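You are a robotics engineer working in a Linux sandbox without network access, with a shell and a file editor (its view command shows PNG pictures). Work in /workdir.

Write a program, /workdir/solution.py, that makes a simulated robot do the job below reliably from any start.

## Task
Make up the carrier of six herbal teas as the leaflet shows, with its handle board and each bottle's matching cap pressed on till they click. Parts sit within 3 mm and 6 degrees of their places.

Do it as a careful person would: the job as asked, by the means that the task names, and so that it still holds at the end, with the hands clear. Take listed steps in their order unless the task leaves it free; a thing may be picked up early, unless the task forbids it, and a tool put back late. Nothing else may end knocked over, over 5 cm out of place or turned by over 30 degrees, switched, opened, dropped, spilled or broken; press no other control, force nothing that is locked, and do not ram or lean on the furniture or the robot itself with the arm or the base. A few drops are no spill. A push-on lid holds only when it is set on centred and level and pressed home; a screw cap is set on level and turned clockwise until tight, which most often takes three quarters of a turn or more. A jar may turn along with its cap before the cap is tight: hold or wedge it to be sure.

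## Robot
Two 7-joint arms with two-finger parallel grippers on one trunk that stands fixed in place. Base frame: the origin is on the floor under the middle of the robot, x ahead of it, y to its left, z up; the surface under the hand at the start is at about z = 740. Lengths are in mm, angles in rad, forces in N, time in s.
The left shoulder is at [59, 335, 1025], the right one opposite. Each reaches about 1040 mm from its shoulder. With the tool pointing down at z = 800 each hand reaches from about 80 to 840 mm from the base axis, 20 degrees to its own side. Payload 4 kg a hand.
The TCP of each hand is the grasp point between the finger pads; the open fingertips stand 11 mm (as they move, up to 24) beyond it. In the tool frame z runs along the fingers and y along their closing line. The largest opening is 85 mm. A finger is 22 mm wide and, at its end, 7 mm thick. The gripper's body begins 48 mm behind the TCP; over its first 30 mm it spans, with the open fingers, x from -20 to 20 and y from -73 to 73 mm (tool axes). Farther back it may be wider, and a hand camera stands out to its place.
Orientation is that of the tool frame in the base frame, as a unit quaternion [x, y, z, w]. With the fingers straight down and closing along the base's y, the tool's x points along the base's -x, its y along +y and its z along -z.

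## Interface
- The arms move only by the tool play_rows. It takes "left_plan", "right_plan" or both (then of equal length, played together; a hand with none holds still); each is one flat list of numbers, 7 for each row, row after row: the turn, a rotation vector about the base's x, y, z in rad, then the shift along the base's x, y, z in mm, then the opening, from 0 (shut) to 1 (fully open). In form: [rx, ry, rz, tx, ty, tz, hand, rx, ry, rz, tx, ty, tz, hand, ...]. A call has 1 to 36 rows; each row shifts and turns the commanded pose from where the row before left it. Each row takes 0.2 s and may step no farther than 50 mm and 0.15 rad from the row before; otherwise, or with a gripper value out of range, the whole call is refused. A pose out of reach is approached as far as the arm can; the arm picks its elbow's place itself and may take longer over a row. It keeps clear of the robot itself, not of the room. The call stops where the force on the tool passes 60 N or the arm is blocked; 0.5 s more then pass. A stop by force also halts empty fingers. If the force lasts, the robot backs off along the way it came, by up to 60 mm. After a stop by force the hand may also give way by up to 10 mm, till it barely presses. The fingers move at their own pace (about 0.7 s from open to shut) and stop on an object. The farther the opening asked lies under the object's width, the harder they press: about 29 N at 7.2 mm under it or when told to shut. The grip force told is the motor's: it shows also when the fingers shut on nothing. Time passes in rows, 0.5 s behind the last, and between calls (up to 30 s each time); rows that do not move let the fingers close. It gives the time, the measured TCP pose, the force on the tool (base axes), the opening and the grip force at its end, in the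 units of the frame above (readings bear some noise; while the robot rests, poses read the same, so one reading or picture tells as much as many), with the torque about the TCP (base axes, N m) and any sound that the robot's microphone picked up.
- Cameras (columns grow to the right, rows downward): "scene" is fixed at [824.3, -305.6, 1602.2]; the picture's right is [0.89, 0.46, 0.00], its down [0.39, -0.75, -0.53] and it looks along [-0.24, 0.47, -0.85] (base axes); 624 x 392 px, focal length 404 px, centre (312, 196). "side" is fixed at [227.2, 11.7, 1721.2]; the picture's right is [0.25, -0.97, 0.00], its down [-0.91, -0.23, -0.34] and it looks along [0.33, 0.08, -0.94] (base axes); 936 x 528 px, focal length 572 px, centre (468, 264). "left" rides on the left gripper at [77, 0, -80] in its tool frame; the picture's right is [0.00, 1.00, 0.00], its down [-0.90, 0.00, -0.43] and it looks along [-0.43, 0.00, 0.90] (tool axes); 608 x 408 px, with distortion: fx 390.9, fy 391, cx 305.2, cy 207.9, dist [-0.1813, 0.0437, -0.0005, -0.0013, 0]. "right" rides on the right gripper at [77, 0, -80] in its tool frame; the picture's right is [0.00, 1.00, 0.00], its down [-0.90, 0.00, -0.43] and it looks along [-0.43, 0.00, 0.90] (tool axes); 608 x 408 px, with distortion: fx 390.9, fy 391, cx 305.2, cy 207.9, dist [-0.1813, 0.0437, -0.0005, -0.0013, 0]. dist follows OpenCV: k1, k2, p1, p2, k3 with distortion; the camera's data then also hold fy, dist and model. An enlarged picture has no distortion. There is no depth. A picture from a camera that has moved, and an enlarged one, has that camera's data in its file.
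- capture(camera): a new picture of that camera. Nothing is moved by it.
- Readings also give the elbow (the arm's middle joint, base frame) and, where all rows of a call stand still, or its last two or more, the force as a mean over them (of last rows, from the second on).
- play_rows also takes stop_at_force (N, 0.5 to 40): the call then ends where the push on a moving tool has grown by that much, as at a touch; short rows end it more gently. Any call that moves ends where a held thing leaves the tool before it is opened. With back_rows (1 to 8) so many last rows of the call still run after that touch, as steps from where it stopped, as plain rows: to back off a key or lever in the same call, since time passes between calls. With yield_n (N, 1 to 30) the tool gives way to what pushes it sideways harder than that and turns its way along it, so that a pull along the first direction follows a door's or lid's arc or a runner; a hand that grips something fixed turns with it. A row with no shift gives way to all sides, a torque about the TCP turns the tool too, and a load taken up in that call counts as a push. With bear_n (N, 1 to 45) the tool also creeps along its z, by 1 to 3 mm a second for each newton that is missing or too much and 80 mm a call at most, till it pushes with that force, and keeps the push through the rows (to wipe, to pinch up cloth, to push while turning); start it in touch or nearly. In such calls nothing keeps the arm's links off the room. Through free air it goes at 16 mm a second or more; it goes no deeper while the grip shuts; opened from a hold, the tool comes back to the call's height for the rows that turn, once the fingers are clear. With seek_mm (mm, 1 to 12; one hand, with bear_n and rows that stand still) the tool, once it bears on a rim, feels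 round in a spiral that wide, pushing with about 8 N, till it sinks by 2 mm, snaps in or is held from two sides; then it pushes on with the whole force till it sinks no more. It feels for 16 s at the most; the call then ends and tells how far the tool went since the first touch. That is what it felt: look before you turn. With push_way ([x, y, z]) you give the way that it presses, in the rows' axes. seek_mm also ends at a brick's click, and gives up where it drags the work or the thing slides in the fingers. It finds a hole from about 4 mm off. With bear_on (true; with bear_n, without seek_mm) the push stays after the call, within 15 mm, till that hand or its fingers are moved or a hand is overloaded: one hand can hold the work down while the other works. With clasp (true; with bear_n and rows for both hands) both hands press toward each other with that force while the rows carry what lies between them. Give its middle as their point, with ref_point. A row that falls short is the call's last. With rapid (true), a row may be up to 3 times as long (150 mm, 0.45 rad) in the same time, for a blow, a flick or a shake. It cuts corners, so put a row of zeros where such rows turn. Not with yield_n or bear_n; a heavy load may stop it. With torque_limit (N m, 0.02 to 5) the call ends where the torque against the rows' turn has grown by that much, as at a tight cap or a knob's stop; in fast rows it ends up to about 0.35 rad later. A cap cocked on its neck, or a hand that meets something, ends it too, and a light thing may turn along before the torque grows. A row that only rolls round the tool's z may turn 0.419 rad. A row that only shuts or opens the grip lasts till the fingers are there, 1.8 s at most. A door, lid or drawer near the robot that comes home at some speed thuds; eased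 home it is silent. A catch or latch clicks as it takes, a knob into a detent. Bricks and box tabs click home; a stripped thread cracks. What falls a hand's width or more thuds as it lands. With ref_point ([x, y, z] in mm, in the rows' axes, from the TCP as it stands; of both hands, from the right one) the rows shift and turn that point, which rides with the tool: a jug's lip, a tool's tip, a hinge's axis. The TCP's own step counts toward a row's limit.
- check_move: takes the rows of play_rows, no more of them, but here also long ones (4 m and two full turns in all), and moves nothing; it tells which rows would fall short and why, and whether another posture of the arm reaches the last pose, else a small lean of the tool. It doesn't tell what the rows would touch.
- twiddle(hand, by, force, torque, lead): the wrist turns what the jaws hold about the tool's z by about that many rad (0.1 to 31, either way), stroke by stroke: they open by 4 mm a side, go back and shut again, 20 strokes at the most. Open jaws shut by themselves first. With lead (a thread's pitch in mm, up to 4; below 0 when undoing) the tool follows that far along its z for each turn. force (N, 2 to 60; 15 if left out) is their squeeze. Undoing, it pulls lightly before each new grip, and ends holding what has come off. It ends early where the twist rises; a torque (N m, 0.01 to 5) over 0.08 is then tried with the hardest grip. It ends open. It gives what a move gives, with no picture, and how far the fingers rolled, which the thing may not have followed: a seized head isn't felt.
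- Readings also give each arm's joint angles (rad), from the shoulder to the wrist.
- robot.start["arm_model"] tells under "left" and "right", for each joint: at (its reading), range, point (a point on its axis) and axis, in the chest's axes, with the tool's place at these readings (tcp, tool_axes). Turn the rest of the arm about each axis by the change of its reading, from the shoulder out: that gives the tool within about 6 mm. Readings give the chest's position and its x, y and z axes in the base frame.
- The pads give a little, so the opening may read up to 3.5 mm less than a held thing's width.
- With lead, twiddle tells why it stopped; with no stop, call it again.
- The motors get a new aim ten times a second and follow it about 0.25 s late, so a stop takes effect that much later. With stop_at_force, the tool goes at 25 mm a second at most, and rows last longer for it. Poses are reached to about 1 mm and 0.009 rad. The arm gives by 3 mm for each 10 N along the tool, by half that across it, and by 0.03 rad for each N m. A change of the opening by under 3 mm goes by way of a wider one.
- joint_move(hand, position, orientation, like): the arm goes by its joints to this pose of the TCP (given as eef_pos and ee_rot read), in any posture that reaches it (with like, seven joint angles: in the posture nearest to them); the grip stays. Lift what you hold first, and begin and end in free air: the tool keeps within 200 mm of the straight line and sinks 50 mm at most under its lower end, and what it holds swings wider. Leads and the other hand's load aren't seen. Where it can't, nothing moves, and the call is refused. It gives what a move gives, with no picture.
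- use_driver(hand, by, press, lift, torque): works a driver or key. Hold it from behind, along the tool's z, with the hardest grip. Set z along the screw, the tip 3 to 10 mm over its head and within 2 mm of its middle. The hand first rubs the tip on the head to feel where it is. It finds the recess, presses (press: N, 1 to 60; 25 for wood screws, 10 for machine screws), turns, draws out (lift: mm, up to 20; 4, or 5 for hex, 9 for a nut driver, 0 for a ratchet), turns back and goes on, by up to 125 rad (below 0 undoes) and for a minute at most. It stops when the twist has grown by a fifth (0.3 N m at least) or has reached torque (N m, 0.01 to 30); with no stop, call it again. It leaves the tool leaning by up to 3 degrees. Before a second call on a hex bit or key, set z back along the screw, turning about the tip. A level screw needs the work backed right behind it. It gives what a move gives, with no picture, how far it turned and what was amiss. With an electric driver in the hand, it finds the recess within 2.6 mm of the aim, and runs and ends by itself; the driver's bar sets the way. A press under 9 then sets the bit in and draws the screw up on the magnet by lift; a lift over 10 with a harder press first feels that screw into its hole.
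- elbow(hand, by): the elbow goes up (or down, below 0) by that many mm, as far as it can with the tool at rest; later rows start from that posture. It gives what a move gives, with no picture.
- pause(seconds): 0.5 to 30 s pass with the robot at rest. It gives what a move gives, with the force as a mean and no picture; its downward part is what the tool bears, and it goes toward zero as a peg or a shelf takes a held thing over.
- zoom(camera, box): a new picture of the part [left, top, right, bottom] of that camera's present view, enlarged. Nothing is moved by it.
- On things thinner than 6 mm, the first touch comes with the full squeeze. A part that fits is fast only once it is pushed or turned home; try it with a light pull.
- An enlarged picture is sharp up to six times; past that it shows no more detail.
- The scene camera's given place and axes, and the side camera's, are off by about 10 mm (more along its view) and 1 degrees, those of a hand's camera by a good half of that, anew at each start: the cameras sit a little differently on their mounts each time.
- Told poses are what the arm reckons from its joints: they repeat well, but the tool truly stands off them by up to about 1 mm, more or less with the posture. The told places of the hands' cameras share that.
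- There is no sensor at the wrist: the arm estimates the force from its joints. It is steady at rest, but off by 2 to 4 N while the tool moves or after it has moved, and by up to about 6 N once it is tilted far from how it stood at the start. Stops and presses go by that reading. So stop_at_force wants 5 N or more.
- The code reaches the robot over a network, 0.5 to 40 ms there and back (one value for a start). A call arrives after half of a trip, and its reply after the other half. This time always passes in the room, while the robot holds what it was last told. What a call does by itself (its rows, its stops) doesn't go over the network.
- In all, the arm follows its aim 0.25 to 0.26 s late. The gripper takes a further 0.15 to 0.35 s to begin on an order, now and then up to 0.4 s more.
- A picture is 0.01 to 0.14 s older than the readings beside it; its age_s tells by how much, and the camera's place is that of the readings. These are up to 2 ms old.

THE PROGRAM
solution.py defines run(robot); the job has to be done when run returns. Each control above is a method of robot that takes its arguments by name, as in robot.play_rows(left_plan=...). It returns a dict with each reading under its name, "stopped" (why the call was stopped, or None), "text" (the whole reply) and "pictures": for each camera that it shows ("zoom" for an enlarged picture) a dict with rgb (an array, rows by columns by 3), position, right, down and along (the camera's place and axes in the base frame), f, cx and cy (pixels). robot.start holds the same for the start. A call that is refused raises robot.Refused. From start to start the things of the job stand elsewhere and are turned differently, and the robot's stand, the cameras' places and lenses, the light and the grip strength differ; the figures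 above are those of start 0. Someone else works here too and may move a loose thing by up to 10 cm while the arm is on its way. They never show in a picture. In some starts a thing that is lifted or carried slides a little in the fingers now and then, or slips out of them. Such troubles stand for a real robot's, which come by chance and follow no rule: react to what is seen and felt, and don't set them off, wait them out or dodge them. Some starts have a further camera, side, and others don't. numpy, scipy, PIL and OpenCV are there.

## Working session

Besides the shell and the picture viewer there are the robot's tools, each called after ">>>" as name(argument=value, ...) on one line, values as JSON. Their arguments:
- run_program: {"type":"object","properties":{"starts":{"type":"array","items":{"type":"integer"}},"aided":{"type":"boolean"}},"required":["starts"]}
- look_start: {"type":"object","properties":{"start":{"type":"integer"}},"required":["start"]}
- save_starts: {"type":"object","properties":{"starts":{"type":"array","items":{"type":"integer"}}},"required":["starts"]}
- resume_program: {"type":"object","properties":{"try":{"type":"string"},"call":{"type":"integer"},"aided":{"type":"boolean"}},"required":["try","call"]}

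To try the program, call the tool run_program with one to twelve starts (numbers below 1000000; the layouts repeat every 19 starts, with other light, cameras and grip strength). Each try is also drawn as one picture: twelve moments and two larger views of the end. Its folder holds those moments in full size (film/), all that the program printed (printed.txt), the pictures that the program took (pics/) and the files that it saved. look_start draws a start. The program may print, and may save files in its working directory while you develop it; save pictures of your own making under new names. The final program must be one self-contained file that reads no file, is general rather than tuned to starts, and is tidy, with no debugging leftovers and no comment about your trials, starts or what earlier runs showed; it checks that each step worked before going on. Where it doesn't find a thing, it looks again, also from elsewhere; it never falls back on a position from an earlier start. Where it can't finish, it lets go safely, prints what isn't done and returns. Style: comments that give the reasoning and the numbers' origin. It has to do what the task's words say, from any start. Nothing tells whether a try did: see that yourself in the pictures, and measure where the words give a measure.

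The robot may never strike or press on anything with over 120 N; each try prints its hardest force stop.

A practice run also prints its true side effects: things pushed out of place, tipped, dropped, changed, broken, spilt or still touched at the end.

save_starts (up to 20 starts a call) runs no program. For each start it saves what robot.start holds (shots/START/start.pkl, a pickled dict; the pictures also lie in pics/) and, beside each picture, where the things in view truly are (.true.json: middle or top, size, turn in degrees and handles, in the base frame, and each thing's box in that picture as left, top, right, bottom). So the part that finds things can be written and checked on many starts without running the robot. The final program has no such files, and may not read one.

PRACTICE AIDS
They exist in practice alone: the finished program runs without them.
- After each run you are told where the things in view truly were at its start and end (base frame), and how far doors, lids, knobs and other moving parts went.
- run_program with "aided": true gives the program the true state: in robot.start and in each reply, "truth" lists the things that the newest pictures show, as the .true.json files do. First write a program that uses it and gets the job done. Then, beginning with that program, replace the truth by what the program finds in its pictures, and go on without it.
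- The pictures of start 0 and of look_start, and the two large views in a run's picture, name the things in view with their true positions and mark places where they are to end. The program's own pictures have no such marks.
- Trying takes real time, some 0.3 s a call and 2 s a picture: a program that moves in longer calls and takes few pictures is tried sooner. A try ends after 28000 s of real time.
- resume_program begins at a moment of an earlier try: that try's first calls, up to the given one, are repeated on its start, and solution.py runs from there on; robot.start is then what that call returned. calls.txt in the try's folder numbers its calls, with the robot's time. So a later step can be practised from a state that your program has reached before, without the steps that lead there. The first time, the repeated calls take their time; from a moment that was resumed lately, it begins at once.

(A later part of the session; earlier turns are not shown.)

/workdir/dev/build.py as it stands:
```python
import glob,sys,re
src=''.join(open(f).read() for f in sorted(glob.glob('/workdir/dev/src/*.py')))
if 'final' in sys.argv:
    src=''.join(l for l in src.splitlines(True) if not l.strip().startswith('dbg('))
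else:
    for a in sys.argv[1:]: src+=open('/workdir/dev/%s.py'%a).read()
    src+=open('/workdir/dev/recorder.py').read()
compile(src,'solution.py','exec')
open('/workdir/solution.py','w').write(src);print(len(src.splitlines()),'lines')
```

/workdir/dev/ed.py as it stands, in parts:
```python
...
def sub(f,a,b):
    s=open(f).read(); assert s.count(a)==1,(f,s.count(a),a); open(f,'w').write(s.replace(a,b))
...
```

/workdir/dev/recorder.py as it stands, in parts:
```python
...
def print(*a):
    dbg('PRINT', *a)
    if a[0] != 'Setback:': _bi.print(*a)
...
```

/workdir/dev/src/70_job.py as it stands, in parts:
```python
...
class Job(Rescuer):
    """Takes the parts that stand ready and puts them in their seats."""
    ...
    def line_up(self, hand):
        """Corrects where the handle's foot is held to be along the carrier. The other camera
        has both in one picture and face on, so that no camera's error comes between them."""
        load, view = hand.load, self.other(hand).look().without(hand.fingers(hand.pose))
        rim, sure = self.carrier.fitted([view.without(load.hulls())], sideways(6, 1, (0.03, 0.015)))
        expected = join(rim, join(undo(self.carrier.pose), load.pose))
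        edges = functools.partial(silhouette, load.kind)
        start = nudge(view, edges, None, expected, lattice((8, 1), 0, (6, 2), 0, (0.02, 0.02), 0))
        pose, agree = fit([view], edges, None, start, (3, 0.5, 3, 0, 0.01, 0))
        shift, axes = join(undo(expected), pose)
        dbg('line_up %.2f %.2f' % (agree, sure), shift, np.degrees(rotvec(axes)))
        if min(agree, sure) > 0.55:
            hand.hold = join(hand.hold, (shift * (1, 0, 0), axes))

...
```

```bash
cd /workdir/dev; cat > short.py <<'E'


# ---- development only: ends once the handle is in
class _Enough(BaseException): pass
_step5 = Job.step
def _step6(self, kind, colour, seat):
    if kind == 'bottle':
        raise _Enough()
    _step5(self, kind, colour, seat)
Job.step = _step6
_work5 = Job.work
def _work6(self):
    try:
        _work5(self)
    except _Enough:
        print('handle in')
Job.work = _work6
E
cd ..; python dev/build.py swing short; cat dev/recorder.py
```

```text
2234 lines


# ---- development only: records every call
import cv2 as _cv, pickle as _pk, builtins as _bi, traceback as _tb
_LOG = open('log.txt', 'w')
class _Rec:
    def __init__(s, robot):
        s._r = robot; s.Refused = robot.Refused; s.start = robot.start; s.f = open('rec.pkl', 'wb'); s.n = 0; s._dump('start', {}, robot.start)
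    def _dump(s, name, k, r):
        q = dict(r)
        if 'pictures' in q: q['pictures'] = {c: {a: (b if a != 'rgb' else _cv.imencode('.png', b)[1].tobytes()) for a, b in p.items()} for c, p in r['pictures'].items()}
        _pk.dump((s.n, name, k, q), s.f); s.f.flush()
    def __getattr__(s, name):
        def call(**k):
            s.n += 1
            try: r = getattr(s._r, name)(**k)
            except s.Refused as e:
                s._dump(name, k, {'refused': str(e)}); raise
            s._dump(name, k, r); return r
        return call
_run = run
_REC = None
def dbg(*a): _bi.print(f'[{_REC.n if _REC else 0}]', *a, file=_LOG, flush=True)
def print(*a):
    dbg('PRINT', *a)
    if a[0] != 'Setback:': _bi.print(*a)
def run(robot):
    global _REC
    np.set_printoptions(precision=2, suppress=True, linewidth=200)
    _REC = _Rec(robot)
    try: _run(_REC)
    except Exception:
        dbg(_tb.format_exc()); raise
```

>>> run_program(starts=[90,85,94,83,86,88,91,92], aided=true)

```text
start 90: the program ran to its end; ended at 154 s after 98 calls; force stops 0; side effects: none; picture: runs/021_start90/film.png
truly, at the start (base frame, mm): wooden bottle carrier middle [685.0, 113.0, 771.0], turned -87.0 degrees; short divider middle [749.0, -35.0, 777.0], turned 0.0 degrees; short divider middle [749.0, -75.0, 777.0], turned 0.0 degrees; yellow tea bottle middle [412.0, 182.0, 802.0], turned -24.0 degrees; yellow tea bottle middle [719.0, 412.0, 802.0], turned 33.0 degrees; red tea bottle middle [710.0, 326.0, 802.0], turned 34.0 degrees; red tea bottle middle [618.0, 388.0, 802.0], turned 6.0 degrees; green tea bottle middle [543.0, 167.0, 802.0], turned 34.0 degrees; green tea bottle middle [517.0, 298.0, 802.0], turned -6.0 degrees; handle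 board middle [749.0, -115.0, 829.0], turned 0.0 degrees; yellow bottle cap middle [571.0, 76.0, 747.0], turned 57.0 degrees; yellow bottle cap middle [416.0, -120.0, 747.0], turned 63.0 degrees; red bottle cap middle [414.0, -39.0, 747.0], turned 68.0 degrees; red bottle cap middle [501.0, -81.0, 747.0], turned 65.0 degrees; green bottle cap middle [637.0, -187.0, 747.0], turned 108.0 degrees; green bottle cap middle [636.0, -68.0, 747.0], turned 70.0 degrees
truly, at the end (base frame, mm): wooden bottle carrier middle [685.0, 112.0, 771.0], turned -87.0 degrees; short divider middle [684.0, 143.0, 781.0], turned 3.0 degrees; short divider middle [686.0, 83.0, 781.0], turned 3.0 degrees; yellow tea bottle middle [412.0, 182.0, 802.0], turned -24.0 degrees; yellow tea bottle middle [719.0, 412.0, 802.0], turned 33.0 degrees; red tea bottle middle [710.0, 326.0, 802.0], turned 34.0 degrees; red tea bottle middle [618.0, 388.0, 802.0], turned 6.0 degrees; green tea bottle middle [543.0, 167.0, 802.0], turned 34.0 degrees; green tea bottle middle [517.0, 298.0, 802.0], turned -6.0 degrees; handle board middle [685.0, 112.0, 833.0], turned 93.0 degrees; yellow bottle cap middle [571.0, 76.0, 747.0], turned 57.0 degrees; yellow bottle cap middle [416.0, -120.0, 747.0], turned 63.0 degrees; red bottle cap middle [414.0, -39.0, 747.0], turned 68.0 degrees; red bottle cap middle [501.0, -81.0, 747.0], turned 65.0 degrees; green bottle cap middle [637.0, -187.0, 747.0], turned 108.0 degrees; green bottle cap middle [636.0, -68.0, 747.0], turned 70.0 degrees
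handle in

start 85: the program ran to its end; ended at 155 s after 96 calls; force stops 0; side effects: none; picture: runs/021_start85/film.png
truly, at the start (base frame, mm): wooden bottle carrier middle [654.0, 121.0, 771.0], turned -102.0 degrees; short divider middle [749.0, -35.0, 777.0], turned 0.0 degrees; short divider middle [749.0, -75.0, 777.0], turned 0.0 degrees; yellow tea bottle middle [534.0, 287.0, 802.0], turned -63.0 degrees; yellow tea bottle middle [725.0, 415.0, 802.0], turned 64.0 degrees; red tea bottle middle [713.0, 333.0, 802.0], turned 13.0 degrees; red tea bottle middle [623.0, 366.0, 802.0], turned 32.0 degrees; green tea bottle middle [615.0, 283.0, 802.0], turned 0.0 degrees; green tea bottle middle [448.0, 353.0, 802.0], turned 1.0 degrees; handle board middle [749.0, -115.0, 829.0], turned 0.0 degrees; yellow bottle cap middle [631.0, -39.0, 747.0], turned 66.0 degrees; yellow bottle cap middle [434.0, -177.0, 747.0], turned 74.0 degrees; red bottle cap middle [439.0, -27.0, 747.0], turned 103.0 degrees; red bottle cap middle [531.0, -22.0, 747.0], turned 94.0 degrees; green bottle cap middle [521.0, -164.0, 747.0], turned 76.0 degrees; green bottle cap middle [614.0, -124.0, 747.0], turned 75.0 degrees
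truly, at the end (base frame, mm): wooden bottle carrier middle [654.0, 121.0, 771.0], turned -102.0 degrees; short divider middle [660.0, 151.0, 781.0], turned -12.0 degrees; short divider middle [647.0, 92.0, 781.0], turned -12.0 degrees; yellow tea bottle middle [534.0, 287.0, 802.0], turned -63.0 degrees; yellow tea bottle middle [725.0, 415.0, 802.0], turned 64.0 degrees; red tea bottle middle [713.0, 333.0, 802.0], turned 13.0 degrees; red tea bottle middle [623.0, 366.0, 802.0], turned 32.0 degrees; green tea bottle middle [615.0, 283.0, 802.0], turned 0.0 degrees; green tea bottle middle [448.0, 353.0, 802.0], turned 1.0 degrees; handle board middle [654.0, 121.0, 833.0], turned 78.0 degrees; yellow bottle cap middle [631.0, -39.0, 747.0], turned 66.0 degrees; yellow bottle cap middle [434.0, -177.0, 747.0], turned 74.0 degrees; red bottle cap middle [439.0, -27.0, 747.0], turned 103.0 degrees; red bottle cap middle [531.0, -22.0, 747.0], turned 94.0 degrees; green bottle cap middle [521.0, -164.0, 747.0], turned 76.0 degrees; green bottle cap middle [614.0, -124.0, 747.0], turned 75.0 degrees
handle in

start 94: the program ran to its end; ended at 165 s after 109 calls; force stops 0; side effects: none; picture: runs/021_start94/film.png
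truly, at the start (base frame, mm): wooden bottle carrier middle [654.0, 122.0, 771.0], turned -100.0 degrees; short divider middle [749.0, -35.0, 777.0], turned 0.0 degrees; short divider middle [749.0, -75.0, 777.0], turned 0.0 degrees; yellow tea bottle middle [507.0, 275.0, 802.0], turned -3.0 degrees; yellow tea bottle middle [712.0, 384.0, 802.0], turned 65.0 degrees; red tea bottle middle [719.0, 294.0, 802.0], turned 18.0 degrees; red tea bottle middle [616.0, 382.0, 802.0], turned 24.0 degrees; green tea bottle middle [618.0, 295.0, 802.0], turned 11.0 degrees; green tea bottle middle [468.0, 389.0, 802.0], turned 13.0 degrees; handle board middle [749.0, -115.0, 829.0], turned 0.0 degrees; yellow bottle cap middle [481.0, 82.0, 747.0], turned 62.0 degrees; yellow bottle cap middle [413.0, -49.0, 747.0], turned 89.0 degrees; red bottle cap middle [505.0, -135.0, 747.0], turned 90.0 degrees; red bottle cap middle [577.0, -21.0, 747.0], turned 84.0 degrees; green bottle cap middle [658.0, -191.0, 747.0], turned 104.0 degrees; green bottle cap middle [513.0, -57.0, 747.0], turned 124.0 degrees
truly, at the end (base frame, mm): wooden bottle carrier middle [653.0, 121.0, 771.0], turned -100.0 degrees; short divider middle [659.0, 151.0, 781.0], turned -10.0 degrees; short divider middle [648.0, 92.0, 781.0], turned -10.0 degrees; yellow tea bottle middle [507.0, 275.0, 802.0], turned -3.0 degrees; yellow tea bottle middle [712.0, 384.0, 802.0], turned 65.0 degrees; red tea bottle middle [719.0, 294.0, 802.0], turned 18.0 degrees; red tea bottle middle [616.0, 382.0, 802.0], turned 24.0 degrees; green tea bottle middle [618.0, 295.0, 802.0], turned 11.0 degrees; green tea bottle middle [468.0, 389.0, 802.0], turned 13.0 degrees; handle board middle [653.0, 121.0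, 833.0], turned 80.0 degrees; yellow bottle cap middle [481.0, 82.0, 747.0], turned 62.0 degrees; yellow bottle cap middle [413.0, -49.0, 747.0], turned 89.0 degrees; red bottle cap middle [505.0, -135.0, 747.0], turned 90.0 degrees; red bottle cap middle [577.0, -21.0, 747.0], turned 84.0 degrees; green bottle cap middle [658.0, -191.0, 747.0], turned 104.0 degrees; green bottle cap middle [513.0, -57.0, 747.0], turned 124.0 degrees
handle in

start 83: the program ran to its end; ended at 161 s after 97 calls; force stops 0; side effects: none; picture: runs/021_start83/film.png
truly, at the start (base frame, mm): wooden bottle carrier middle [697.0, 129.0, 771.0], turned -83.0 degrees; short divider middle [749.0, -35.0, 777.0], turned 0.0 degrees; short divider middle [749.0, -75.0, 777.0], turned 0.0 degrees; yellow tea bottle middle [437.0, 212.0, 802.0], turned -59.0 degrees; yellow tea bottle middle [736.0, 391.0, 802.0], turned 37.0 degrees; red tea bottle middle [715.0, 305.0, 802.0], turned 41.0 degrees; red tea bottle middle [628.0, 425.0, 802.0], turned 4.0 degrees; green tea bottle middle [571.0, 285.0, 802.0], turned 15.0 degrees; green tea bottle middle [450.0, 358.0, 802.0], turned 11.0 degrees; handle board middle [749.0, -115.0, 829.0], turned 0.0 degrees; yellow bottle cap middle [495.0, 55.0, 747.0], turned 127.0 degrees; yellow bottle cap middle [480.0, -158.0, 747.0], turned 103.0 degrees; red bottle cap middle [407.0, -6.0, 747.0], turned 113.0 degrees; red bottle cap middle [501.0, -42.0, 747.0], turned 78.0 degrees; green bottle cap middle [591.0, -202.0, 747.0], turned 128.0 degrees; green bottle cap middle [591.0, -96.0, 747.0], turned 55.0 degrees
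truly, at the end (base frame, mm): wooden bottle carrier middle [697.0, 129.0, 771.0], turned -83.0 degrees; short divider middle [693.0, 159.0, 781.0], turned 7.0 degrees; short divider middle [701.0, 100.0, 781.0], turned 7.0 degrees; yellow tea bottle middle [437.0, 212.0, 802.0], turned -59.0 degrees; yellow tea bottle middle [736.0, 391.0, 802.0], turned 37.0 degrees; red tea bottle middle [715.0, 305.0, 802.0], turned 41.0 degrees; red tea bottle middle [628.0, 425.0, 802.0], turned 4.0 degrees; green tea bottle middle [571.0, 285.0, 802.0], turned 15.0 degrees; green tea bottle middle [450.0, 358.0, 802.0], turned 11.0 degrees; handle board middle [697.0, 129.0, 833.0], turned 97.0 degrees; yellow bottle cap middle [495.0, 55.0, 747.0], turned 127.0 degrees; yellow bottle cap middle [480.0, -158.0, 747.0], turned 103.0 degrees; red bottle cap middle [407.0, -6.0, 747.0], turned 113.0 degrees; red bottle cap middle [501.0, -42.0, 747.0], turned 78.0 degrees; green bottle cap middle [591.0, -202.0, 747.0], turned 128.0 degrees; green bottle cap middle [591.0, -96.0, 747.0], turned 55.0 degrees
handle in

start 86: the program ran to its end; ended at 153 s after 96 calls; force stops 0; side effects: none; picture: runs/021_start86/film.png
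truly, at the start (base frame, mm): wooden bottle carrier middle [698.0, 109.0, 771.0], turned -88.0 degrees; short divider middle [749.0, -35.0, 777.0], turned 0.0 degrees; short divider middle [749.0, -75.0, 777.0], turned 0.0 degrees; yellow tea bottle middle [452.0, 231.0, 802.0], turned -30.0 degrees; yellow tea bottle middle [741.0, 386.0, 802.0], turned 40.0 degrees; red tea bottle middle [738.0, 276.0, 802.0], turned 49.0 degrees; red tea bottle middle [615.0, 367.0, 802.0], turned 21.0 degrees; green tea bottle middle [539.0, 195.0, 802.0], turned 22.0 degrees; green tea bottle middle [439.0, 334.0, 802.0], turned -19.0 degrees; handle board middle [749.0, -115.0, 829.0], turned 0.0 degrees; yellow bottle cap middle [597.0, -40.0, 747.0], turned 100.0 degrees; yellow bottle cap middle [524.0, -155.0, 747.0], turned 88.0 degrees; red bottle cap middle [593.0, 19.0, 747.0], turned 94.0 degrees; red bottle cap middle [514.0, 32.0, 747.0], turned 67.0 degrees; green bottle cap middle [695.0, -166.0, 747.0], turned 125.0 degrees; green bottle cap middle [526.0, -42.0, 747.0], turned 77.0 degrees
truly, at the end (base frame, mm): wooden bottle carrier middle [698.0, 108.0, 771.0], turned -89.0 degrees; short divider middle [697.0, 138.0, 781.0], turned 1.0 degrees; short divider middle [698.0, 78.0, 781.0], turned 2.0 degrees; yellow tea bottle middle [452.0, 231.0, 802.0], turned -30.0 degrees; yellow tea bottle middle [741.0, 386.0, 802.0], turned 40.0 degrees; red tea bottle middle [738.0, 276.0, 802.0], turned 49.0 degrees; red tea bottle middle [615.0, 367.0, 802.0], turned 21.0 degrees; green tea bottle middle [539.0, 195.0, 802.0], turned 22.0 degrees; green tea bottle middle [439.0, 334.0, 802.0], turned -19.0 degrees; handle board middle [698.0, 108.0, 833.0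], turned 92.0 degrees; yellow bottle cap middle [597.0, -40.0, 747.0], turned 100.0 degrees; yellow bottle cap middle [524.0, -155.0, 747.0], turned 88.0 degrees; red bottle cap middle [593.0, 19.0, 747.0], turned 94.0 degrees; red bottle cap middle [514.0, 32.0, 747.0], turned 67.0 degrees; green bottle cap middle [695.0, -166.0, 747.0], turned 125.0 degrees; green bottle cap middle [526.0, -42.0, 747.0], turned 77.0 degrees
handle in

start 88: the program ran to its end; ended at 142 s after 89 calls; force stops 0; side effects: none; picture: runs/021_start88/film.png
truly, at the start (base frame, mm): wooden bottle carrier middle [617.0, 123.0, 771.0], turned -96.0 degrees; short divider middle [749.0, -35.0, 777.0], turned 0.0 degrees; short divider middle [749.0, -75.0, 777.0], turned 0.0 degrees; yellow tea bottle middle [437.0, 228.0, 802.0], turned -52.0 degrees; yellow tea bottle middle [723.0, 395.0, 802.0], turned 28.0 degrees; red tea bottle middle [744.0, 243.0, 802.0], turned 57.0 degrees; red tea bottle middle [622.0, 394.0, 802.0], turned 21.0 degrees; green tea bottle middle [659.0, 310.0, 802.0], turned 14.0 degrees; green tea bottle middle [499.0, 388.0, 802.0], turned -46.0 degrees; handle board middle [749.0, -115.0, 829.0], turned 0.0 degrees; yellow bottle cap middle [498.0, 66.0, 747.0], turned 107.0 degrees; yellow bottle cap middle [444.0, -63.0, 747.0], turned 86.0 degrees; red bottle cap middle [583.0, -35.0, 747.0], turned 56.0 degrees; red bottle cap middle [508.0, -77.0, 747.0], turned 105.0 degrees; green bottle cap middle [612.0, -215.0, 747.0], turned 73.0 degrees; green bottle cap middle [619.0, -135.0, 747.0], turned 75.0 degrees
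truly, at the end (base frame, mm): wooden bottle carrier middle [617.0, 123.0, 771.0], turned -97.0 degrees; short divider middle [621.0, 152.0, 781.0], turned -7.0 degrees; short divider middle [614.0, 93.0, 781.0], turned -6.0 degrees; yellow tea bottle middle [437.0, 228.0, 802.0], turned -52.0 degrees; yellow tea bottle middle [723.0, 395.0, 802.0], turned 28.0 degrees; red tea bottle middle [744.0, 243.0, 802.0], turned 57.0 degrees; red tea bottle middle [622.0, 394.0, 802.0], turned 21.0 degrees; green tea bottle middle [659.0, 310.0, 802.0], turned 14.0 degrees; green tea bottle middle [499.0, 388.0, 802.0], turned -46.0 degrees; handle board middle [617.0, 123.0, 833.0], turned 84.0 degrees; yellow bottle cap middle [498.0, 66.0, 747.0], turned 107.0 degrees; yellow bottle cap middle [444.0, -63.0, 747.0], turned 86.0 degrees; red bottle cap middle [583.0, -35.0, 747.0], turned 56.0 degrees; red bottle cap middle [508.0, -77.0, 747.0], turned 105.0 degrees; green bottle cap middle [612.0, -215.0, 747.0], turned 73.0 degrees; green bottle cap middle [619.0, -135.0, 747.0], turned 75.0 degrees
handle in

start 91: the program ran to its end; ended at 167 s after 98 calls; force stops 0; side effects: none; picture: runs/021_start91/film.png
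truly, at the start (base frame, mm): wooden bottle carrier middle [673.0, 135.0, 771.0], turned -95.0 degrees; short divider middle [749.0, -35.0, 777.0], turned 0.0 degrees; short divider middle [749.0, -75.0, 777.0], turned 0.0 degrees; yellow tea bottle middle [540.0, 230.0, 802.0], turned -65.0 degrees; yellow tea bottle middle [759.0, 389.0, 802.0], turned 42.0 degrees; red tea bottle middle [726.0, 303.0, 802.0], turned 6.0 degrees; red tea bottle middle [628.0, 373.0, 802.0], turned 21.0 degrees; green tea bottle middle [649.0, 280.0, 802.0], turned 8.0 degrees; green tea bottle middle [486.0, 387.0, 802.0], turned -5.0 degrees; handle board middle [749.0, -115.0, 829.0], turned 0.0 degrees; yellow bottle cap middle [540.0, 35.0, 747.0], turned 86.0 degrees; yellow bottle cap middle [439.0, -125.0, 747.0], turned 102.0 degrees; red bottle cap middle [402.0, 3.0, 747.0], turned 65.0 degrees; red bottle cap middle [557.0, -30.0, 747.0], turned 107.0 degrees; green bottle cap middle [527.0, -158.0, 747.0], turned 81.0 degrees; green bottle cap middle [592.0, -106.0, 747.0], turned 83.0 degrees
truly, at the end (base frame, mm): wooden bottle carrier middle [673.0, 135.0, 771.0], turned -95.0 degrees; short divider middle [676.0, 164.0, 781.0], turned -6.0 degrees; short divider middle [670.0, 105.0, 781.0], turned -5.0 degrees; yellow tea bottle middle [540.0, 230.0, 802.0], turned -65.0 degrees; yellow tea bottle middle [759.0, 389.0, 802.0], turned 42.0 degrees; red tea bottle middle [726.0, 303.0, 802.0], turned 6.0 degrees; red tea bottle middle [628.0, 373.0, 802.0], turned 21.0 degrees; green tea bottle middle [649.0, 280.0, 802.0], turned 8.0 degrees; green tea bottle middle [486.0, 387.0, 802.0], turned -5.0 degrees; handle board middle [673.0, 135.0, 833.0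], turned 85.0 degrees; yellow bottle cap middle [540.0, 35.0, 747.0], turned 86.0 degrees; yellow bottle cap middle [439.0, -125.0, 747.0], turned 102.0 degrees; red bottle cap middle [402.0, 3.0, 747.0], turned 65.0 degrees; red bottle cap middle [557.0, -30.0, 747.0], turned 107.0 degrees; green bottle cap middle [527.0, -158.0, 747.0], turned 81.0 degrees; green bottle cap middle [592.0, -106.0, 747.0], turned 83.0 degrees
handle in

start 92: the program ran to its end; ended at 184 s after 110 calls; force stops 0; side effects: none; picture: runs/021_start92/film.png
truly, at the start (base frame, mm): wooden bottle carrier middle [616.0, 120.0, 771.0], turned -84.0 degrees; short divider middle [749.0, -35.0, 777.0], turned 0.0 degrees; short divider middle [749.0, -75.0, 777.0], turned 0.0 degrees; yellow tea bottle middle [538.0, 296.0, 802.0], turned -16.0 degrees; yellow tea bottle middle [736.0, 383.0, 802.0], turned 26.0 degrees; red tea bottle middle [787.0, 241.0, 802.0], turned 10.0 degrees; red tea bottle middle [630.0, 386.0, 802.0], turned 6.0 degrees; green tea bottle middle [673.0, 293.0, 802.0], turned -3.0 degrees; green tea bottle middle [509.0, 385.0, 802.0], turned 11.0 degrees; handle board middle [749.0, -115.0, 829.0], turned 0.0 degrees; yellow bottle cap middle [482.0, 48.0, 747.0], turned 112.0 degrees; yellow bottle cap middle [475.0, -178.0, 747.0], turned 74.0 degrees; red bottle cap middle [385.0, -15.0, 747.0], turned 74.0 degrees; red bottle cap middle [520.0, -92.0, 747.0], turned 99.0 degrees; green bottle cap middle [707.0, -163.0, 747.0], turned 101.0 degrees; green bottle cap middle [482.0, -25.0, 747.0], turned 79.0 degrees
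truly, at the end (base frame, mm): wooden bottle carrier middle [616.0, 120.0, 771.0], turned -84.0 degrees; short divider middle [612.0, 150.0, 781.0], turned 6.0 degrees; short divider middle [619.0, 90.0, 781.0], turned 6.0 degrees; yellow tea bottle middle [538.0, 296.0, 802.0], turned -16.0 degrees; yellow tea bottle middle [736.0, 383.0, 802.0], turned 26.0 degrees; red tea bottle middle [787.0, 241.0, 802.0], turned 10.0 degrees; red tea bottle middle [630.0, 386.0, 802.0], turned 6.0 degrees; green tea bottle middle [673.0, 293.0, 802.0], turned -3.0 degrees; green tea bottle middle [509.0, 385.0, 802.0], turned 11.0 degrees; handle board middle [616.0, 120.0, 833.0], turned 96.0 degrees; yellow bottle cap middle [482.0, 48.0, 747.0], turned 112.0 degrees; yellow bottle cap middle [475.0, -178.0, 747.0], turned 74.0 degrees; red bottle cap middle [385.0, -15.0, 747.0], turned 74.0 degrees; red bottle cap middle [520.0, -92.0, 747.0], turned 99.0 degrees; green bottle cap middle [707.0, -163.0, 747.0], turned 101.0 degrees; green bottle cap middle [482.0, -25.0, 747.0], turned 79.0 degrees
handle in
```

```bash
cd /workdir/dev; for r in ../runs/021_start*; do echo $r; grep "SWUNG\|review\|line_up\|lowered\|pressed\|PRINT" $r/log.txt | tail -n +3 | cut -c1-100; done
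```

```text
../runs/021_start83
[67] lowered -0.7 False stopped in row 3 (left hand): the force on the too
[80] lowered 49.8 False stopped in row 21 (right hand): the force on the t
[86] review handle 0.71 [0.42 0.02 1.69] [ 0.2  -4.62  0.03]
[89] line_up 0.77 0.99 [-1.73 -0.01 -0.6 ] [0.   0.34 0.  ]
[92] lowered 0.8 True stopped in row 6 (right hand): the force on the to
[97] PRINT handle in
../runs/021_start85
[65] lowered -1.0 False stopped in row 36 (left hand): the force on the to
[79] lowered 53.7 False stopped in row 20 (right hand): the force on the t
[85] review handle 0.62 [-1.78 -0.17  3.64] [0.67 2.59 0.28]
[88] line_up 0.68 1.00 [-2.27  0.19  1.43] [ 0.  1. -0.]
[91] lowered -1.4 True stopped in row 6 (right hand): the force on the to
[96] PRINT handle in
../runs/021_start86
[65] lowered -0.7 False stopped in row 36 (left hand): the force on the to
[79] lowered 51.8 False stopped in row 21 (right hand): the force on the t
[85] review handle 0.56 [ 0.74 -0.25  1.08] [ 0.07 -3.85 -0.09]
[88] line_up 0.77 1.00 [ 1.64 -0.15 -3.  ] [-0.    0.12 -0.  ]
[91] lowered 2.1 True stopped in row 6 (right hand): the force on the to
[96] PRINT handle in
../runs/021_start88
[68] lowered -0.9 False stopped in row 3 (left hand): the force on the too
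[84] lowered 2.0 True stopped in row 5 (right hand): the force on the to
[89] PRINT handle in
../runs/021_start90
[68] lowered -1.0 False 
[82] lowered 52.0 False stopped in row 20 (right hand): the force on the t
[88] review handle 0.66 [-1.38  0.04 -4.44] [ 0.14 -4.   -0.16]
[91] line_up 0.70 0.99 [ 4.07  0.78 -3.9 ] [-0.   -0.07 -0.  ]
[93] lowered 5.2 True stopped in row 36 (right hand): the force on the t
[98] PRINT handle in
../runs/021_start91
[67] lowered -0.5 False stopped in row 36 (left hand): the force on the to
[81] lowered 48.3 False stopped in row 21 (right hand): the force on the t
[87] review handle 0.60 [1.16 0.02 1.8 ] [0.14 2.51 0.49]
[90] line_up 0.72 0.99 [-1.95  0.01  0.64] [ 0.   -0.03 -0.  ]
[93] lowered -0.8 True stopped in row 4 (right hand): the force on the to
[98] PRINT handle in
../runs/021_start92
[78] lowered -0.9 False stopped in row 36 (left hand): the force on the to
[92] lowered 49.9 False stopped in row 21 (right hand): the force on the t
[99] review handle 0.54 [1.24 0.06 1.02] [-0.02 -3.79 -0.33]
[102] line_up 0.74 1.00 [-1.23  0.1  -2.32] [-0.    0.17 -0.  ]
[105] lowered 1.1 True stopped in row 6 (right hand): the force on the to
[110] PRINT handle in
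../runs/021_start94
[66] lowered -1.4 False 
[81] lowered 50.8 False stopped in row 20 (right hand): the force on the t
[87] review handle 0.51 [0. 0. 0.] [0. 0. 0.]
[90] line_up 0.51 0.99 [-8.05 -0.05 -2.54] [0.  2.8 0. ]
[92] lowered 48.4 False stopped in row 22 (right hand): the force on the t
[98] review handle 0.59 [-1.53  0.7  -2.43] [ 0.94 -4.18 -1.1 ]
[101] line_up 0.58 0.99 [-0.95 -0.52 -2.94] [0.   1.72 0.  ]
[104] lowered 2.0 True stopped in row 6 (right hand): the force on the to
[109] PRINT handle in
```

```bash
cd /workdir/dev; python - <<'E'
from ed import *
sub(J,"if min(agree, sure) > 0.55:","if min(agree, sure) > 0.5:")
E
cat src/00_head.py; sed -n 70,222p src/30_hand.py; cat src/50_bench.py
```

```text
"""Makes up the carrier of six herbal teas in the leaflet's order: two dividers,
the handle board, the yellow, red and green bottles, then their caps.

Everything is found with the hands' cameras, each first trued against its own
fingers. A part is looked at again just before it is gripped, and the carrier
just before a part goes in. Parts are lowered by touch and checked by eye; the
handle and the caps count only once their click is heard. After any setback the
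worktop is surveyed anew, and a part that has fallen is stood up again.

Lengths are in mm; yaw and tilt in degrees. A pose is (place, axes as columns).
"""
import collections
import copy
import functools
import itertools
import operator

import cv2
import numpy as np
from numpy.linalg import norm
from scipy.spatial import cKDTree
from scipy.spatial.transform import Rotation as Rot

UP = np.array([0.0, 0.0, 1.0])
TABLE = 740.0   # height of the worktop, as the robot's description gives it
WALL = 494.0    # y of the wall that ends the worktop at the robot's left
FIRST, SECOND = operator.itemgetter(0), operator.itemgetter(1)


class Setback(Exception):
    """A step did not go as meant; the job looks again and tries anew.
    If a part is lost, near is where to look for it first."""

    def __init__(self, what, near=None):
        super().__init__(what)
        self.near = near


# ---------------------------------------------------------------- poses

def spin(yaw):
    return Rot.from_euler('z', yaw, degrees=True).as_matrix()


def tool(yaw, tilt):
    """Tool axes: fingers down, camera on the far side, turned by yaw about the
    vertical, the wrist leaning back by tilt about the closing line."""
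    return spin(yaw) @ Rot.from_euler('xy', [180, -tilt], degrees=True).as_matrix()


def turn(vector):
    return Rot.from_rotvec(vector).as_matrix()


def rotvec(axes):
    return Rot.from_matrix(axes).as_rotvec()


def heading(vector):
    return np.degrees(np.arctan2(vector[1], vector[0]))


def place(pose, points):
    """Points given in a pose's frame, in the frame that the pose is given in."""
    return pose[0] + np.asarray(points, float) @ pose[1].T


def join(outer, inner):
    return place(outer, inner[0]), outer[1] @ inner[1]


def undo(pose):
    return -pose[0] @ pose[1], pose[1].T


def at(x, y, z, yaw=0.0):
    return np.array([x, y, z], float), spin(yaw)


def raised(pose, height):
    return pose[0] + height * UP, pose[1]


def backed(pose, length):
    """A tool's pose drawn back along its fingers."""
    return pose[0] - length * pose[1][:, 2], pose[1]


def apart(one, other):
    """The distance of two poses seen from above."""
    return norm((one[0] - other[0])[:2])


def along(way, count=9):
    """Poses spread over the straight legs of a way."""
    return [(a[0] + s * (b[0] - a[0]), turn(s * rotvec(b[1] @ a[1].T)) @ a[1])
            for a, b in zip(way, way[1:]) for s in np.linspace(0, 1, count)]


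def unit(vector):
    return vector / (norm(vector) + 1e-9)


def angle(one, other):
    return np.arccos(np.clip(unit(one) @ unit(other), -1, 1))


def lattice(*spans):
    """All combinations of (limit, step) ranges; a 0 stands for no move."""
    axes = [np.arange(-s[0], s[0] + 1e-6, s[1]) if s else [0.0] for s in spans]
    return np.stack(np.meshgrid(*axes), -1).reshape(-1, len(spans))


def sideways(limit, step, yaws=0):
    """Level moves as (shift, turn): a square of shifts, each with a range of turns in rad."""
    return lattice((limit, step), (limit, step), 0, 0, 0, yaws)
    is kept here too: steering by the readings would add one such error to the next."""

    def __init__(self, robot, side):
        self.robot, self.side = robot, side
        model = robot.start['arm_model'][side]
        joints = np.array(model['point'])
        self.shoulder = joints[1] + robot.start['chest position']
        self.upper, self.fore = norm(joints[3] - joints[1]), norm(joints[5] - joints[3])
        self.length = norm(model['tcp'] - joints[5])        # from the wrist to the TCP
        self.rest, self.neighbour = (PARK[side], tool(0, 0)), PARK['right' if side == 'left' else 'left']
        self.posture = None                 # the joint angles at rest
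        self.skew = np.zeros(3), np.eye(3)  # from the told pose to the camera's reckoning
        self.lens, self.cast = LENS, np.ones(3)
        self.load = self.hold = None        # the thing held, and its pose in the tool frame
        self.first = None                   # that pose when it was gripped, and as it was seen then
        self.source = None                  # the tool's pose then, if the load can't be stood up so
        self.width = 0.0                    # of the load between the pads
        self.clicked = False
        self.read(robot.start)
        self.aim, self.ask = self.pose, self.opening
        self.moves = 0                      # how many readings have trued the aim

    def read(self, reply):
        side = self.side
        self.told = (np.array(reply[side + '_eef_pos'], float),
                     Rot.from_quat(reply[side + '_ee_rot']).as_matrix())
        self.pose = self.told[0] + self.skew[0], self.skew[1] @ self.told[1]
        self.opening = float(reply[side + '_opening'])
        self.joints, self.elbow = reply[side + '_joint angles'], np.array(reply[side + '_elbow'])
        self.stopped = reply.get('stopped')

    def rebase(self):
        """Where the robot has made its measured pose the commanded one, the aim follows."""
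        self.aim, self.moves = self.pose, 1

    def wrist(self, pose):
        return backed(pose, self.length)[0]

    def spare(self, pose):
        """How much reach is left at a pose; the last 10 mm of stretch are too slack to use."""
        return self.upper + self.fore - 10 - norm(self.wrist(pose) - self.shoulder)

    def forearm(self, pose):
        """The forearm's direction at a pose, with the elbow up."""
        wrist = self.wrist(pose) - self.shoulder
        far = norm(wrist)
        dip = np.arccos(np.clip((far ** 2 + self.fore ** 2 - self.upper ** 2) / (2 * far * self.fore), -1, 1))
        return turn(dip * unit(np.cross(UP, wrist))) @ wrist

    def strain(self, pose):
        """How near the wrist's joints are to their stops (3.05, 2.04 and 3.05 rad), or the
        wrist to the shoulder, the wall, the other hand at its rest, or to being straight,
        where it flips. Past 1 it is too near."""
        forearm, fingers, wrist = self.forearm(pose), pose[1][:, 2], self.wrist(pose)
        hinge, bend = np.cross(forearm, fingers), angle(forearm, fingers)
        return max(angle(hinge, np.cross(UP, wrist - self.shoulder)) / 2.3, bend / 1.9,
                   angle(np.cross(fingers, hinge), pose[1][:, 0]) / 2.6,
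                   300 / norm(forearm), (wrist[1] - WALL + 160) / 100,
                   200 / (norm((wrist - self.neighbour)[:2]) + 1), 0.3 / (bend + 0.01))

    def route(self, start, goal):
        """The straight way, or if that strains the wrist, one through an easy pose."""
        def worst(way):
            return max(self.strain(pose) for pose in along(way))

        if worst([start, goal]) < max(0.9, self.strain(start), self.strain(goal)) + 0.1:
            return [start, goal]
        middle = (start[0] + goal[0]) / 2
        return min(([start, self.within_reach((middle, tool(yaw, tilt))), goal]
                    for yaw in range(-90, 91, 45) for tilt in (0, 20)), key=worst)

    def within_reach(self, pose):
        """The pose, its wrist leaning toward the shoulder as far as it must to get there."""
        for _ in range(25):
            if self.spare(pose) >= 0 and angle(self.forearm(pose), pose[1][:, 2]) < 1.95:
                break
            axis = np.cross(pose[1][:, 2], pose[0] - self.shoulder)
            pose = pose[0], turn(0.02 * axis / norm(axis)) @ pose[1]
        return pose

    def play(self, steps, **options):
        """Plays (turn, shift) rows, 36 to a call; True if they all ran."""
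        for k in range(0, len(steps), 36):
            part, opening = steps[k:k + 36], min(1.0, self.ask / WIDE)
            plan = [float(v) for twist, shift in part for v in (*twist, *shift, opening)]
            reply = self.robot.play_rows(**{self.side + '_plan': plan}, **options)
            self.read(reply)
            self.clicked |= any(line.startswith('heard') and ('snap' in line or 'click' in line)
                                for line in reply['text'].splitlines())
            # The pads give by 3.5 mm at most: fingers closer than that are empty.
            if self.load and (self.opening < self.width - 3.9 or 'left the tool' in (self.stopped or '')):
                load, self.load = self.load, None
                self.rebase()
                raise Setback(f'the {load} has slipped out', self.pose[0])
            if self.stopped:
                # After a touch the aim stays on the rows' line, else it is the reading.
                way = sum(shift for _, shift in part)
                if 'line' in self.stopped and np.any(way) and not any(np.any(twist) for twist, _ in part):
                    gone = way * ((self.pose[0] - self.aim[0]) @ way) / (way @ way)
                    self.aim = self.aim[0] + gone, self.aim[1]
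                else:
                    self.rebase()
                return False
            for twist, shift in part:
                self.aim = self.aim[0] + shift, turn(twist) @ self.aim[1]
        return True

    def go(self, *poses, opening=None, pace=45.0):
        """Goes through free air by straight legs, eased at their ends, at pace mm a row.
        A row may step 50 mm and 0.15 rad, so 1 mm counts as 0.003 rad."""
        self.ask = self.ask if opening is None else opening
        steps = []
        for start, goal in zip((self.aim,) + poses, poses):
            shift, twist = goal[0] - start[0], rotvec(goal[1] @ start[1].T)
            rows = max(norm(shift) / pace, norm(twist) / (pace * 0.003))
            share = np.ones(int(np.ceil(rows + 1.0)) if rows > 0.4 else 1)
            share[[0, -1]] = 0.5
            steps += [(twist * s, shift * s) for s in share / share.sum()]
        if not self.play(steps):
            raise Setback('a move was stopped: ' + self.stopped)
        off, askew = self.pose[0] - self.aim[0], rotvec(self.pose[1] @ self.aim[1].T)
        if norm(off) > 4.0 or norm(askew) > 0.04:       # four times what poses are reached to
            self.rebase()
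            raise Setback('the arm fell short')
        # The aim began as one reading: a running mean of the later ones trues it.
        self.moves += 1
        share = max(0.15, 1.0 / (self.moves + 1))
        self.aim = self.aim[0] + share * off, turn(share * askew) @ self.aim[1]

    def lift_elbow(self):
        """Over many moves the elbow drifts sideways, the left one toward the wall."""
        side = np.cross(UP, self.wrist(self.pose) - self.shoulder)
        if abs((self.elbow - self.shoulder) @ side) > 45 * norm(side):
            self.read(self.robot.elbow(hand=self.side, by=150))
            dbg('elbow', self.elbow, self.joints, self.pose[0] - self.aim[0])

    def feel(self, force, *legs, way=-UP):
        """Moves by legs of (mm, mm a row) until a touch; True if it touched. The force
        reading is off by up to 4 N in motion, so the lightest touch is one of 7 N."""
        steps = []
        for length, pace in legs:
            n = int(np.ceil(length / pace))
            steps += [(STILL, way * length / n)] * n
        return not self.play(steps, stop_at_force=force)

    def grip(self, opening):
        self.ask = opening
        self.play([(STILL, STILL)] * 2)

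    def let_go(self, opening):
        """Opens in two goes: the loose pads keep a part upright while it settles."""
        self.load = None
        self.grip(self.width + 3)


# ---------------------------------------------------------------- the bench

# The leaflet's steps: kind, colour and seat in the carrier, whose red dot is at +y.
# Cells lie 60 mm apart; a cap that is home has its foot 113.5 mm over its bottle's.
CAPPED = 113.5
CELLS = [(colour, x, y) for colour, y in (('yellow', 60), ('red', 0), ('green', -60)) for x in (30, -30)]
STEPS = ([('divider', None, (0, y, FLOOR, 0)) for y in (30, -30)] + [('handle', None, (0, 0, FLOOR, 90))]
         + [('bottle', colour, (x, y, FLOOR, 0)) for colour, x, y in CELLS]
         + [('cap', colour, (x, y, FLOOR + CAPPED, 0)) for colour, x, y in CELLS])
# Openings on the way to a part and on letting go: what the neighbours leave room for.
OPENING = {'divider': (24, 22), 'handle': (25, 25), 'bottle': (52, 46), 'cap': (56, 50)}
# Tilts of the grip: the boards stand so far off that only a leaning wrist reaches them.
TILTS = {'divider': (25, 30, 35, 20), 'handle': (40, 43, 46, 49),
         'bottle': range(6, 36, 3), 'cap': range(6, 36, 3)}
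TOP = TABLE + FLOOR + HEIGHT['handle']      # nothing stands taller
# Views that cover the arms' reach: the left camera's x and y at z = 1150, and the
# tool's tilt. At a tilt of 25 the camera looks straight down.
SURVEY = [(590, 310, 12), (700, 310, 25), (700, 80, 25), (700, -100, 25), (590, -60, 12), (570, 130, 15)]
ELSEWHERE = [(520, 230, 0), (640, 390, 18), (750, 200, 32), (730, -20, 32), (640, -150, 15), (520, -80, 0)]

# What a grip costs, the tool's pose in the part's frame, and the part's poses here and at its goal.
Plan = collections.namedtuple('Plan', 'cost grip here there', defaults=[None] * 3)


def grip_on(kind, tilt, shift):
    """The tool's pose in a part's frame as it grips it, shifted along the part's x."""
    lean, axes = np.radians(tilt), tool(0, tilt)
    if kind in OUTLINE:     # a point 12 mm up the pads, 9 mm under the top edge
        up, height = 12, HEIGHT[kind] - 9
    elif kind == 'bottle':  # flat on the neck, the pads' corners just over the collar at 112
        up, height = 4, 117 + 8 * np.tan(lean)
    else:                   # the pads' corners 3 mm over the cap's foot
        up, height = 3, 6 + 11 * np.sin(lean)
    return np.array([shift, 0, height]) - axes[:, 2] * (tip(WIDTH[kind]) - up), axes


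class Bench:
    """Knows where things are, and moves the hands among them."""

    def __init__(self, robot):
        self.robot = robot
        self.left, self.right = Hand(robot, 'left'), Hand(robot, 'right')
        self.carrier = self.rack = None
        self.dot = None     # 1 or -1: the carrier stands with its red dot to the left or right
        self.loose, self.fallen, self.placed = [], [], []
        self.unseen = []    # boards that may still stand where they did, behind one that has fallen
        self.views = []     # those of the last survey

    def other(self, hand):
        return self.right if hand is self.left else self.left

    def user(self, kind):
        """The hand that puts in parts of a kind. The handle lies across the
        carrier, so it is gripped from the right."""
        return self.right if kind == 'handle' else self.left

    def things(self):
        stands = [t for t in (self.carrier, self.rack) if t]
        return stands + self.loose + self.unseen + self.fallen + self.placed

    def move_carrier(self, pose):
        self.carrier.pose = pose
        for thing in self.placed:
            thing.pose = join(pose, thing.seat)

    def outside(self, thing):
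        return (np.abs(place(undo(self.carrier.pose), thing.pose[0])[:2]) > (65.5, 95.5)).any()

    def goal(self, seat):
        x, y, z, yaw = seat
        return join(self.carrier.pose, at(x, self.dot * y, z, yaw))

    def clearance(self, points, but=None):
        gaps = [t.gaps(points).min() for t in self.things()
                if t is not but and norm(t.pose[0] - points[0]) < 450]
        return min(gaps + [WALL - 8 - points[:, 1].max()])

    def choose(self, hand, thing, goal):
        """The plan with most room round the hand, the least turn and the least lean. The
        hand must reach a little above both ends of the way, where the part moves straight."""
        board = thing.kind in OUTLINE
        taking, leaving = (hand_points(opening) for opening in OPENING[thing.kind])

        def cheapest(pose, yaws, grip, rise, points):
            found = [(np.inf, pose)]
            for yaw in yaws:
                turned = pose[0], pose[1] @ spin(yaw)
                there, twist = join(turned, grip), abs(heading(turned[1][:, 0]))
                if twist < 115 and hand.spare(raised(there, rise)) > 0:
                    room = self.clearance(place(there, points), thing)
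                    if room > 1:
                        strain = max(0, hand.strain(there) - 1)
                        found.append((30 / min(room, 20) + twist / 100 + 5 * strain, turned))
            return min(found, key=FIRST)

        best = Plan(np.inf)
        for tilt, shift in itertools.product(TILTS[thing.kind], (0,) if board else (0, 2, 4)):
            grip = grip_on(thing.kind, tilt, shift)
            cost = abs(tilt - 25) / 20 if board else tilt / 12 + shift / 3
            put = cheapest(goal, (0, 180) if board else (0, -8, 8), grip, 72, leaving)
            if cost + put[0] < best.cost:
                here = thing.pose if board else at(*thing.pose[0])
                take = cheapest(here, (0, 180) if board else range(-75, 76, 15), grip, 30, taking)
                best = min(best, Plan(cost + put[0] + take[0], grip, take[1], put[1]), key=FIRST)
        return best

    def handy(self, thing):
        """Whether a standing part can be taken and put in its seat with some 4 mm of room."""
        seat = next(step[2] for step in STEPS[len(self.placed):] if step[:2] == (thing.kind, thing.colour))
        plan = self.choose(self.user(thing.kind), thing, self.goal(seat))
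        return plan.cost < (9 if thing.kind in OUTLINE else 16)

    def travel(self, hand, goal=None, opening=None, above=False):
        """Up, across and down; with above, it stops over the goal. Anything may have been
        moved since it was seen, so the crossing is over the tallest thing there is. A board
        has only a short way to go, and is carried just over the caps or the carrier."""
        fingers, load = hand_points(round(hand.opening)), hand.load_points()

        def under(height, pose):
            return max(0.0, height - place(pose, np.vstack([fingers, load]))[:, 2].min())

        def free(pose):
            return (self.clearance(place(pose, load)) > 9 and self.clearance(place(pose, fingers)) > 1 and
                    all(t.gaps(place(pose, load)).min() > 30 for t in self.loose if t.kind == 'bottle'))

        board = goal and hand.load and hand.load.kind in OUTLINE and hand.first
        for height in (TABLE + 32, TABLE + 92, TOP + 14) if board else (TOP + 14,):
            ends = [hand.within_reach(raised(p, under(height, p))) for p in (hand.aim, goal or hand.aim)]
            way = hand.route(*ends)
            dip = max(under(height - 8, pose) for pose in along(way))
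            way = [hand.within_reach(raised(pose, dip)) for pose in way]
            if height > TOP or all(free(pose) for pose in along(way, 15)):
                break
        # The first 30 mm are straight up, before the wrist leans for reach.
        way.insert(0, hand.within_reach(raised(hand.aim, min(30, under(height, hand.aim)))))
        way += [goal] if goal and not above else []
        way = [b for a, b in zip([hand.aim] + way, way) if norm(a[0] - b[0]) + 100 * norm(a[1] - b[1]) > 0.5]
        hand.go(*way or [hand.aim], opening=opening, pace=30 if hand.load else 45)
        hand.lift_elbow()

    def park(self, hand):
        """Takes a hand to its rest, and there to its usual posture if the wrist has flipped.
        At rest the upper arm is upright, so that a turned shoulder would put the elbow out to
        the side: the elbow is set right on the way, where the arm is stretched farther."""
        spot, axes = hand.rest
        if abs(hand.joints[0] - hand.posture[0]) > 0.8:
            self.travel(hand, (spot * (1.4, 0.7, 1) - 40 * UP, axes))
        self.travel(hand, hand.rest)
        if np.abs(np.subtract(hand.joints, hand.posture)).max() > 1.5:
            dbg('POSTURE', hand.joints, hand.posture)
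            hand.read(self.robot.joint_move(hand=hand.side, position=spot.tolist(), like=hand.posture,
                                            orientation=Rot.from_matrix(axes).as_quat().tolist()))
            hand.rebase()

    def look_from(self, hand, x, y, z, tilt):
        camera = np.array([x, y, z], float), tool(0, tilt)
        self.travel(hand, hand.within_reach(join(camera, (-LENS[0], np.eye(3)))), WIDE)
        return hand.look()

    def unfold(self, hand):
        """At the start the last joint is near its stop. Half a turn, away from the stop,
        brings the camera to the far side; the pictures on the way true the camera."""
        pictures = [self.robot.start['pictures'][hand.side]]
        left = hand is self.left
        yaw = 90 if (hand.joints[6] > 0) != left else -90
        stops = ((150, yaw, 5), (320, 0, 5)) if left else ((-220, yaw, 5), (-380, 0, 15))
        for y, *turned in stops:
            hand.go((np.array([480.0, y, 1030]), tool(*turned)), opening=WIDE)
            pictures.append(hand.picture())
        hand.posture = hand.joints
        for shift in (40, -80, 40):     # before another background, if the fingers don't stand out
            if hand.calibrate(pictures):
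                break
            hand.go((hand.aim[0] + [shift, 0, 0], hand.aim[1]))
            pictures.append(hand.picture())
        return [hand.view(picture) for picture in pictures]

    def missing(self, wanted):
        """The sorts of part that the steps want and that aren't standing anywhere."""
        have, lacking = [(t.kind, t.colour) for t in self.loose], []
        for kind, colour, _ in wanted:
            if (kind, colour) in have:
                have.remove((kind, colour))
            else:
                lacking.append((kind, colour))
        return lacking

    def survey(self, wanted, views=()):
        """Finds the carrier and all parts that stand loose. If fewer are seen than
        the steps still to do want, it looks from elsewhere too."""
        self.views, before = list(views), [t for t in self.loose + self.unseen if t.kind in OUTLINE]
        views, carrier = self.views, None
        for places in (SURVEY, ELSEWHERE):
            views += [self.look_from(self.left, x, y, 1150, tilt) for x, y, tilt in places]
            carrier = find_carrier(views, over_rim(self.placed), self.carrier) or carrier
            if not carrier:
                continue
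            self.carrier = carrier
            self.move_carrier(carrier.pose)
            found = find_bottles(views, (600, 150), (300, 340))
            found += [cap for colour in TINT for cap in find_caps(views, colour, (600, 70), (300, 410))]
            for kind in sorted({step[0] for step in wanted} & set(OUTLINE)):
                found += find_boards(views, kind, [t.pose for t in before if t.kind == kind])
            self.loose = [t for t in found if self.outside(t)]
            self.unseen = [t for t in before if (t.kind, None) in self.missing(wanted)
                           and all(apart(t.pose, seen.pose) > 30 for seen in self.loose)]
            dividers = [t.pose for t in self.loose if t.kind == 'divider']
            if len(dividers) == 2 and not self.rack:        # its middle slot is the one on the right
                self.rack = Thing('rack', min(dividers, key=lambda pose: pose[0][1]))
            dbg('survey', self.carrier.pose[0], heading(self.carrier.pose[1][:, 0]), [(str(t), t.pose[0].round().tolist()) for t in self.loose], 'missing', self.missing(wanted))
            if not self.missing(wanted):
                break
        if not carrier:
            raise Setback('the carrier was not found')

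    def find_dot(self):
        """The red dot is on one long face, 80 mm from its middle and 37 up. If that spot
        of the near face is bare wood, the carrier stands the other way round."""
        spot = place(self.carrier.pose, [-65.5, 80, 37] + lattice(0, (3, 1.5), (3, 1.5)))
        hidden = [hull for t in self.loose if t.pose[0][0] < spot[0, 0] for hull in t.hulls()]
        views = list(self.views)
        for aside in (0, -90, 90, None):
            seen = [shares(view.without(hidden).colours(spot)) for view in views
                    if unit(spot[0] - view.eye) @ self.carrier.pose[1][:, 0] > 0.15]
            dbg('dot', ['%.2f/%.2f' % (s['red'], s['wood']) for s in seen])
            if any(s['red'] > 0.3 for s in seen):
                return 1
            if aside is not None:
                views.append(self.look_from(self.left, spot[0, 0] - 110, spot[0, 1] + aside, 1100, 18))
        if any(s['wood'] > 0.9 for s in seen):
            return -1
        raise Setback("the carrier's red dot was not made out")
```

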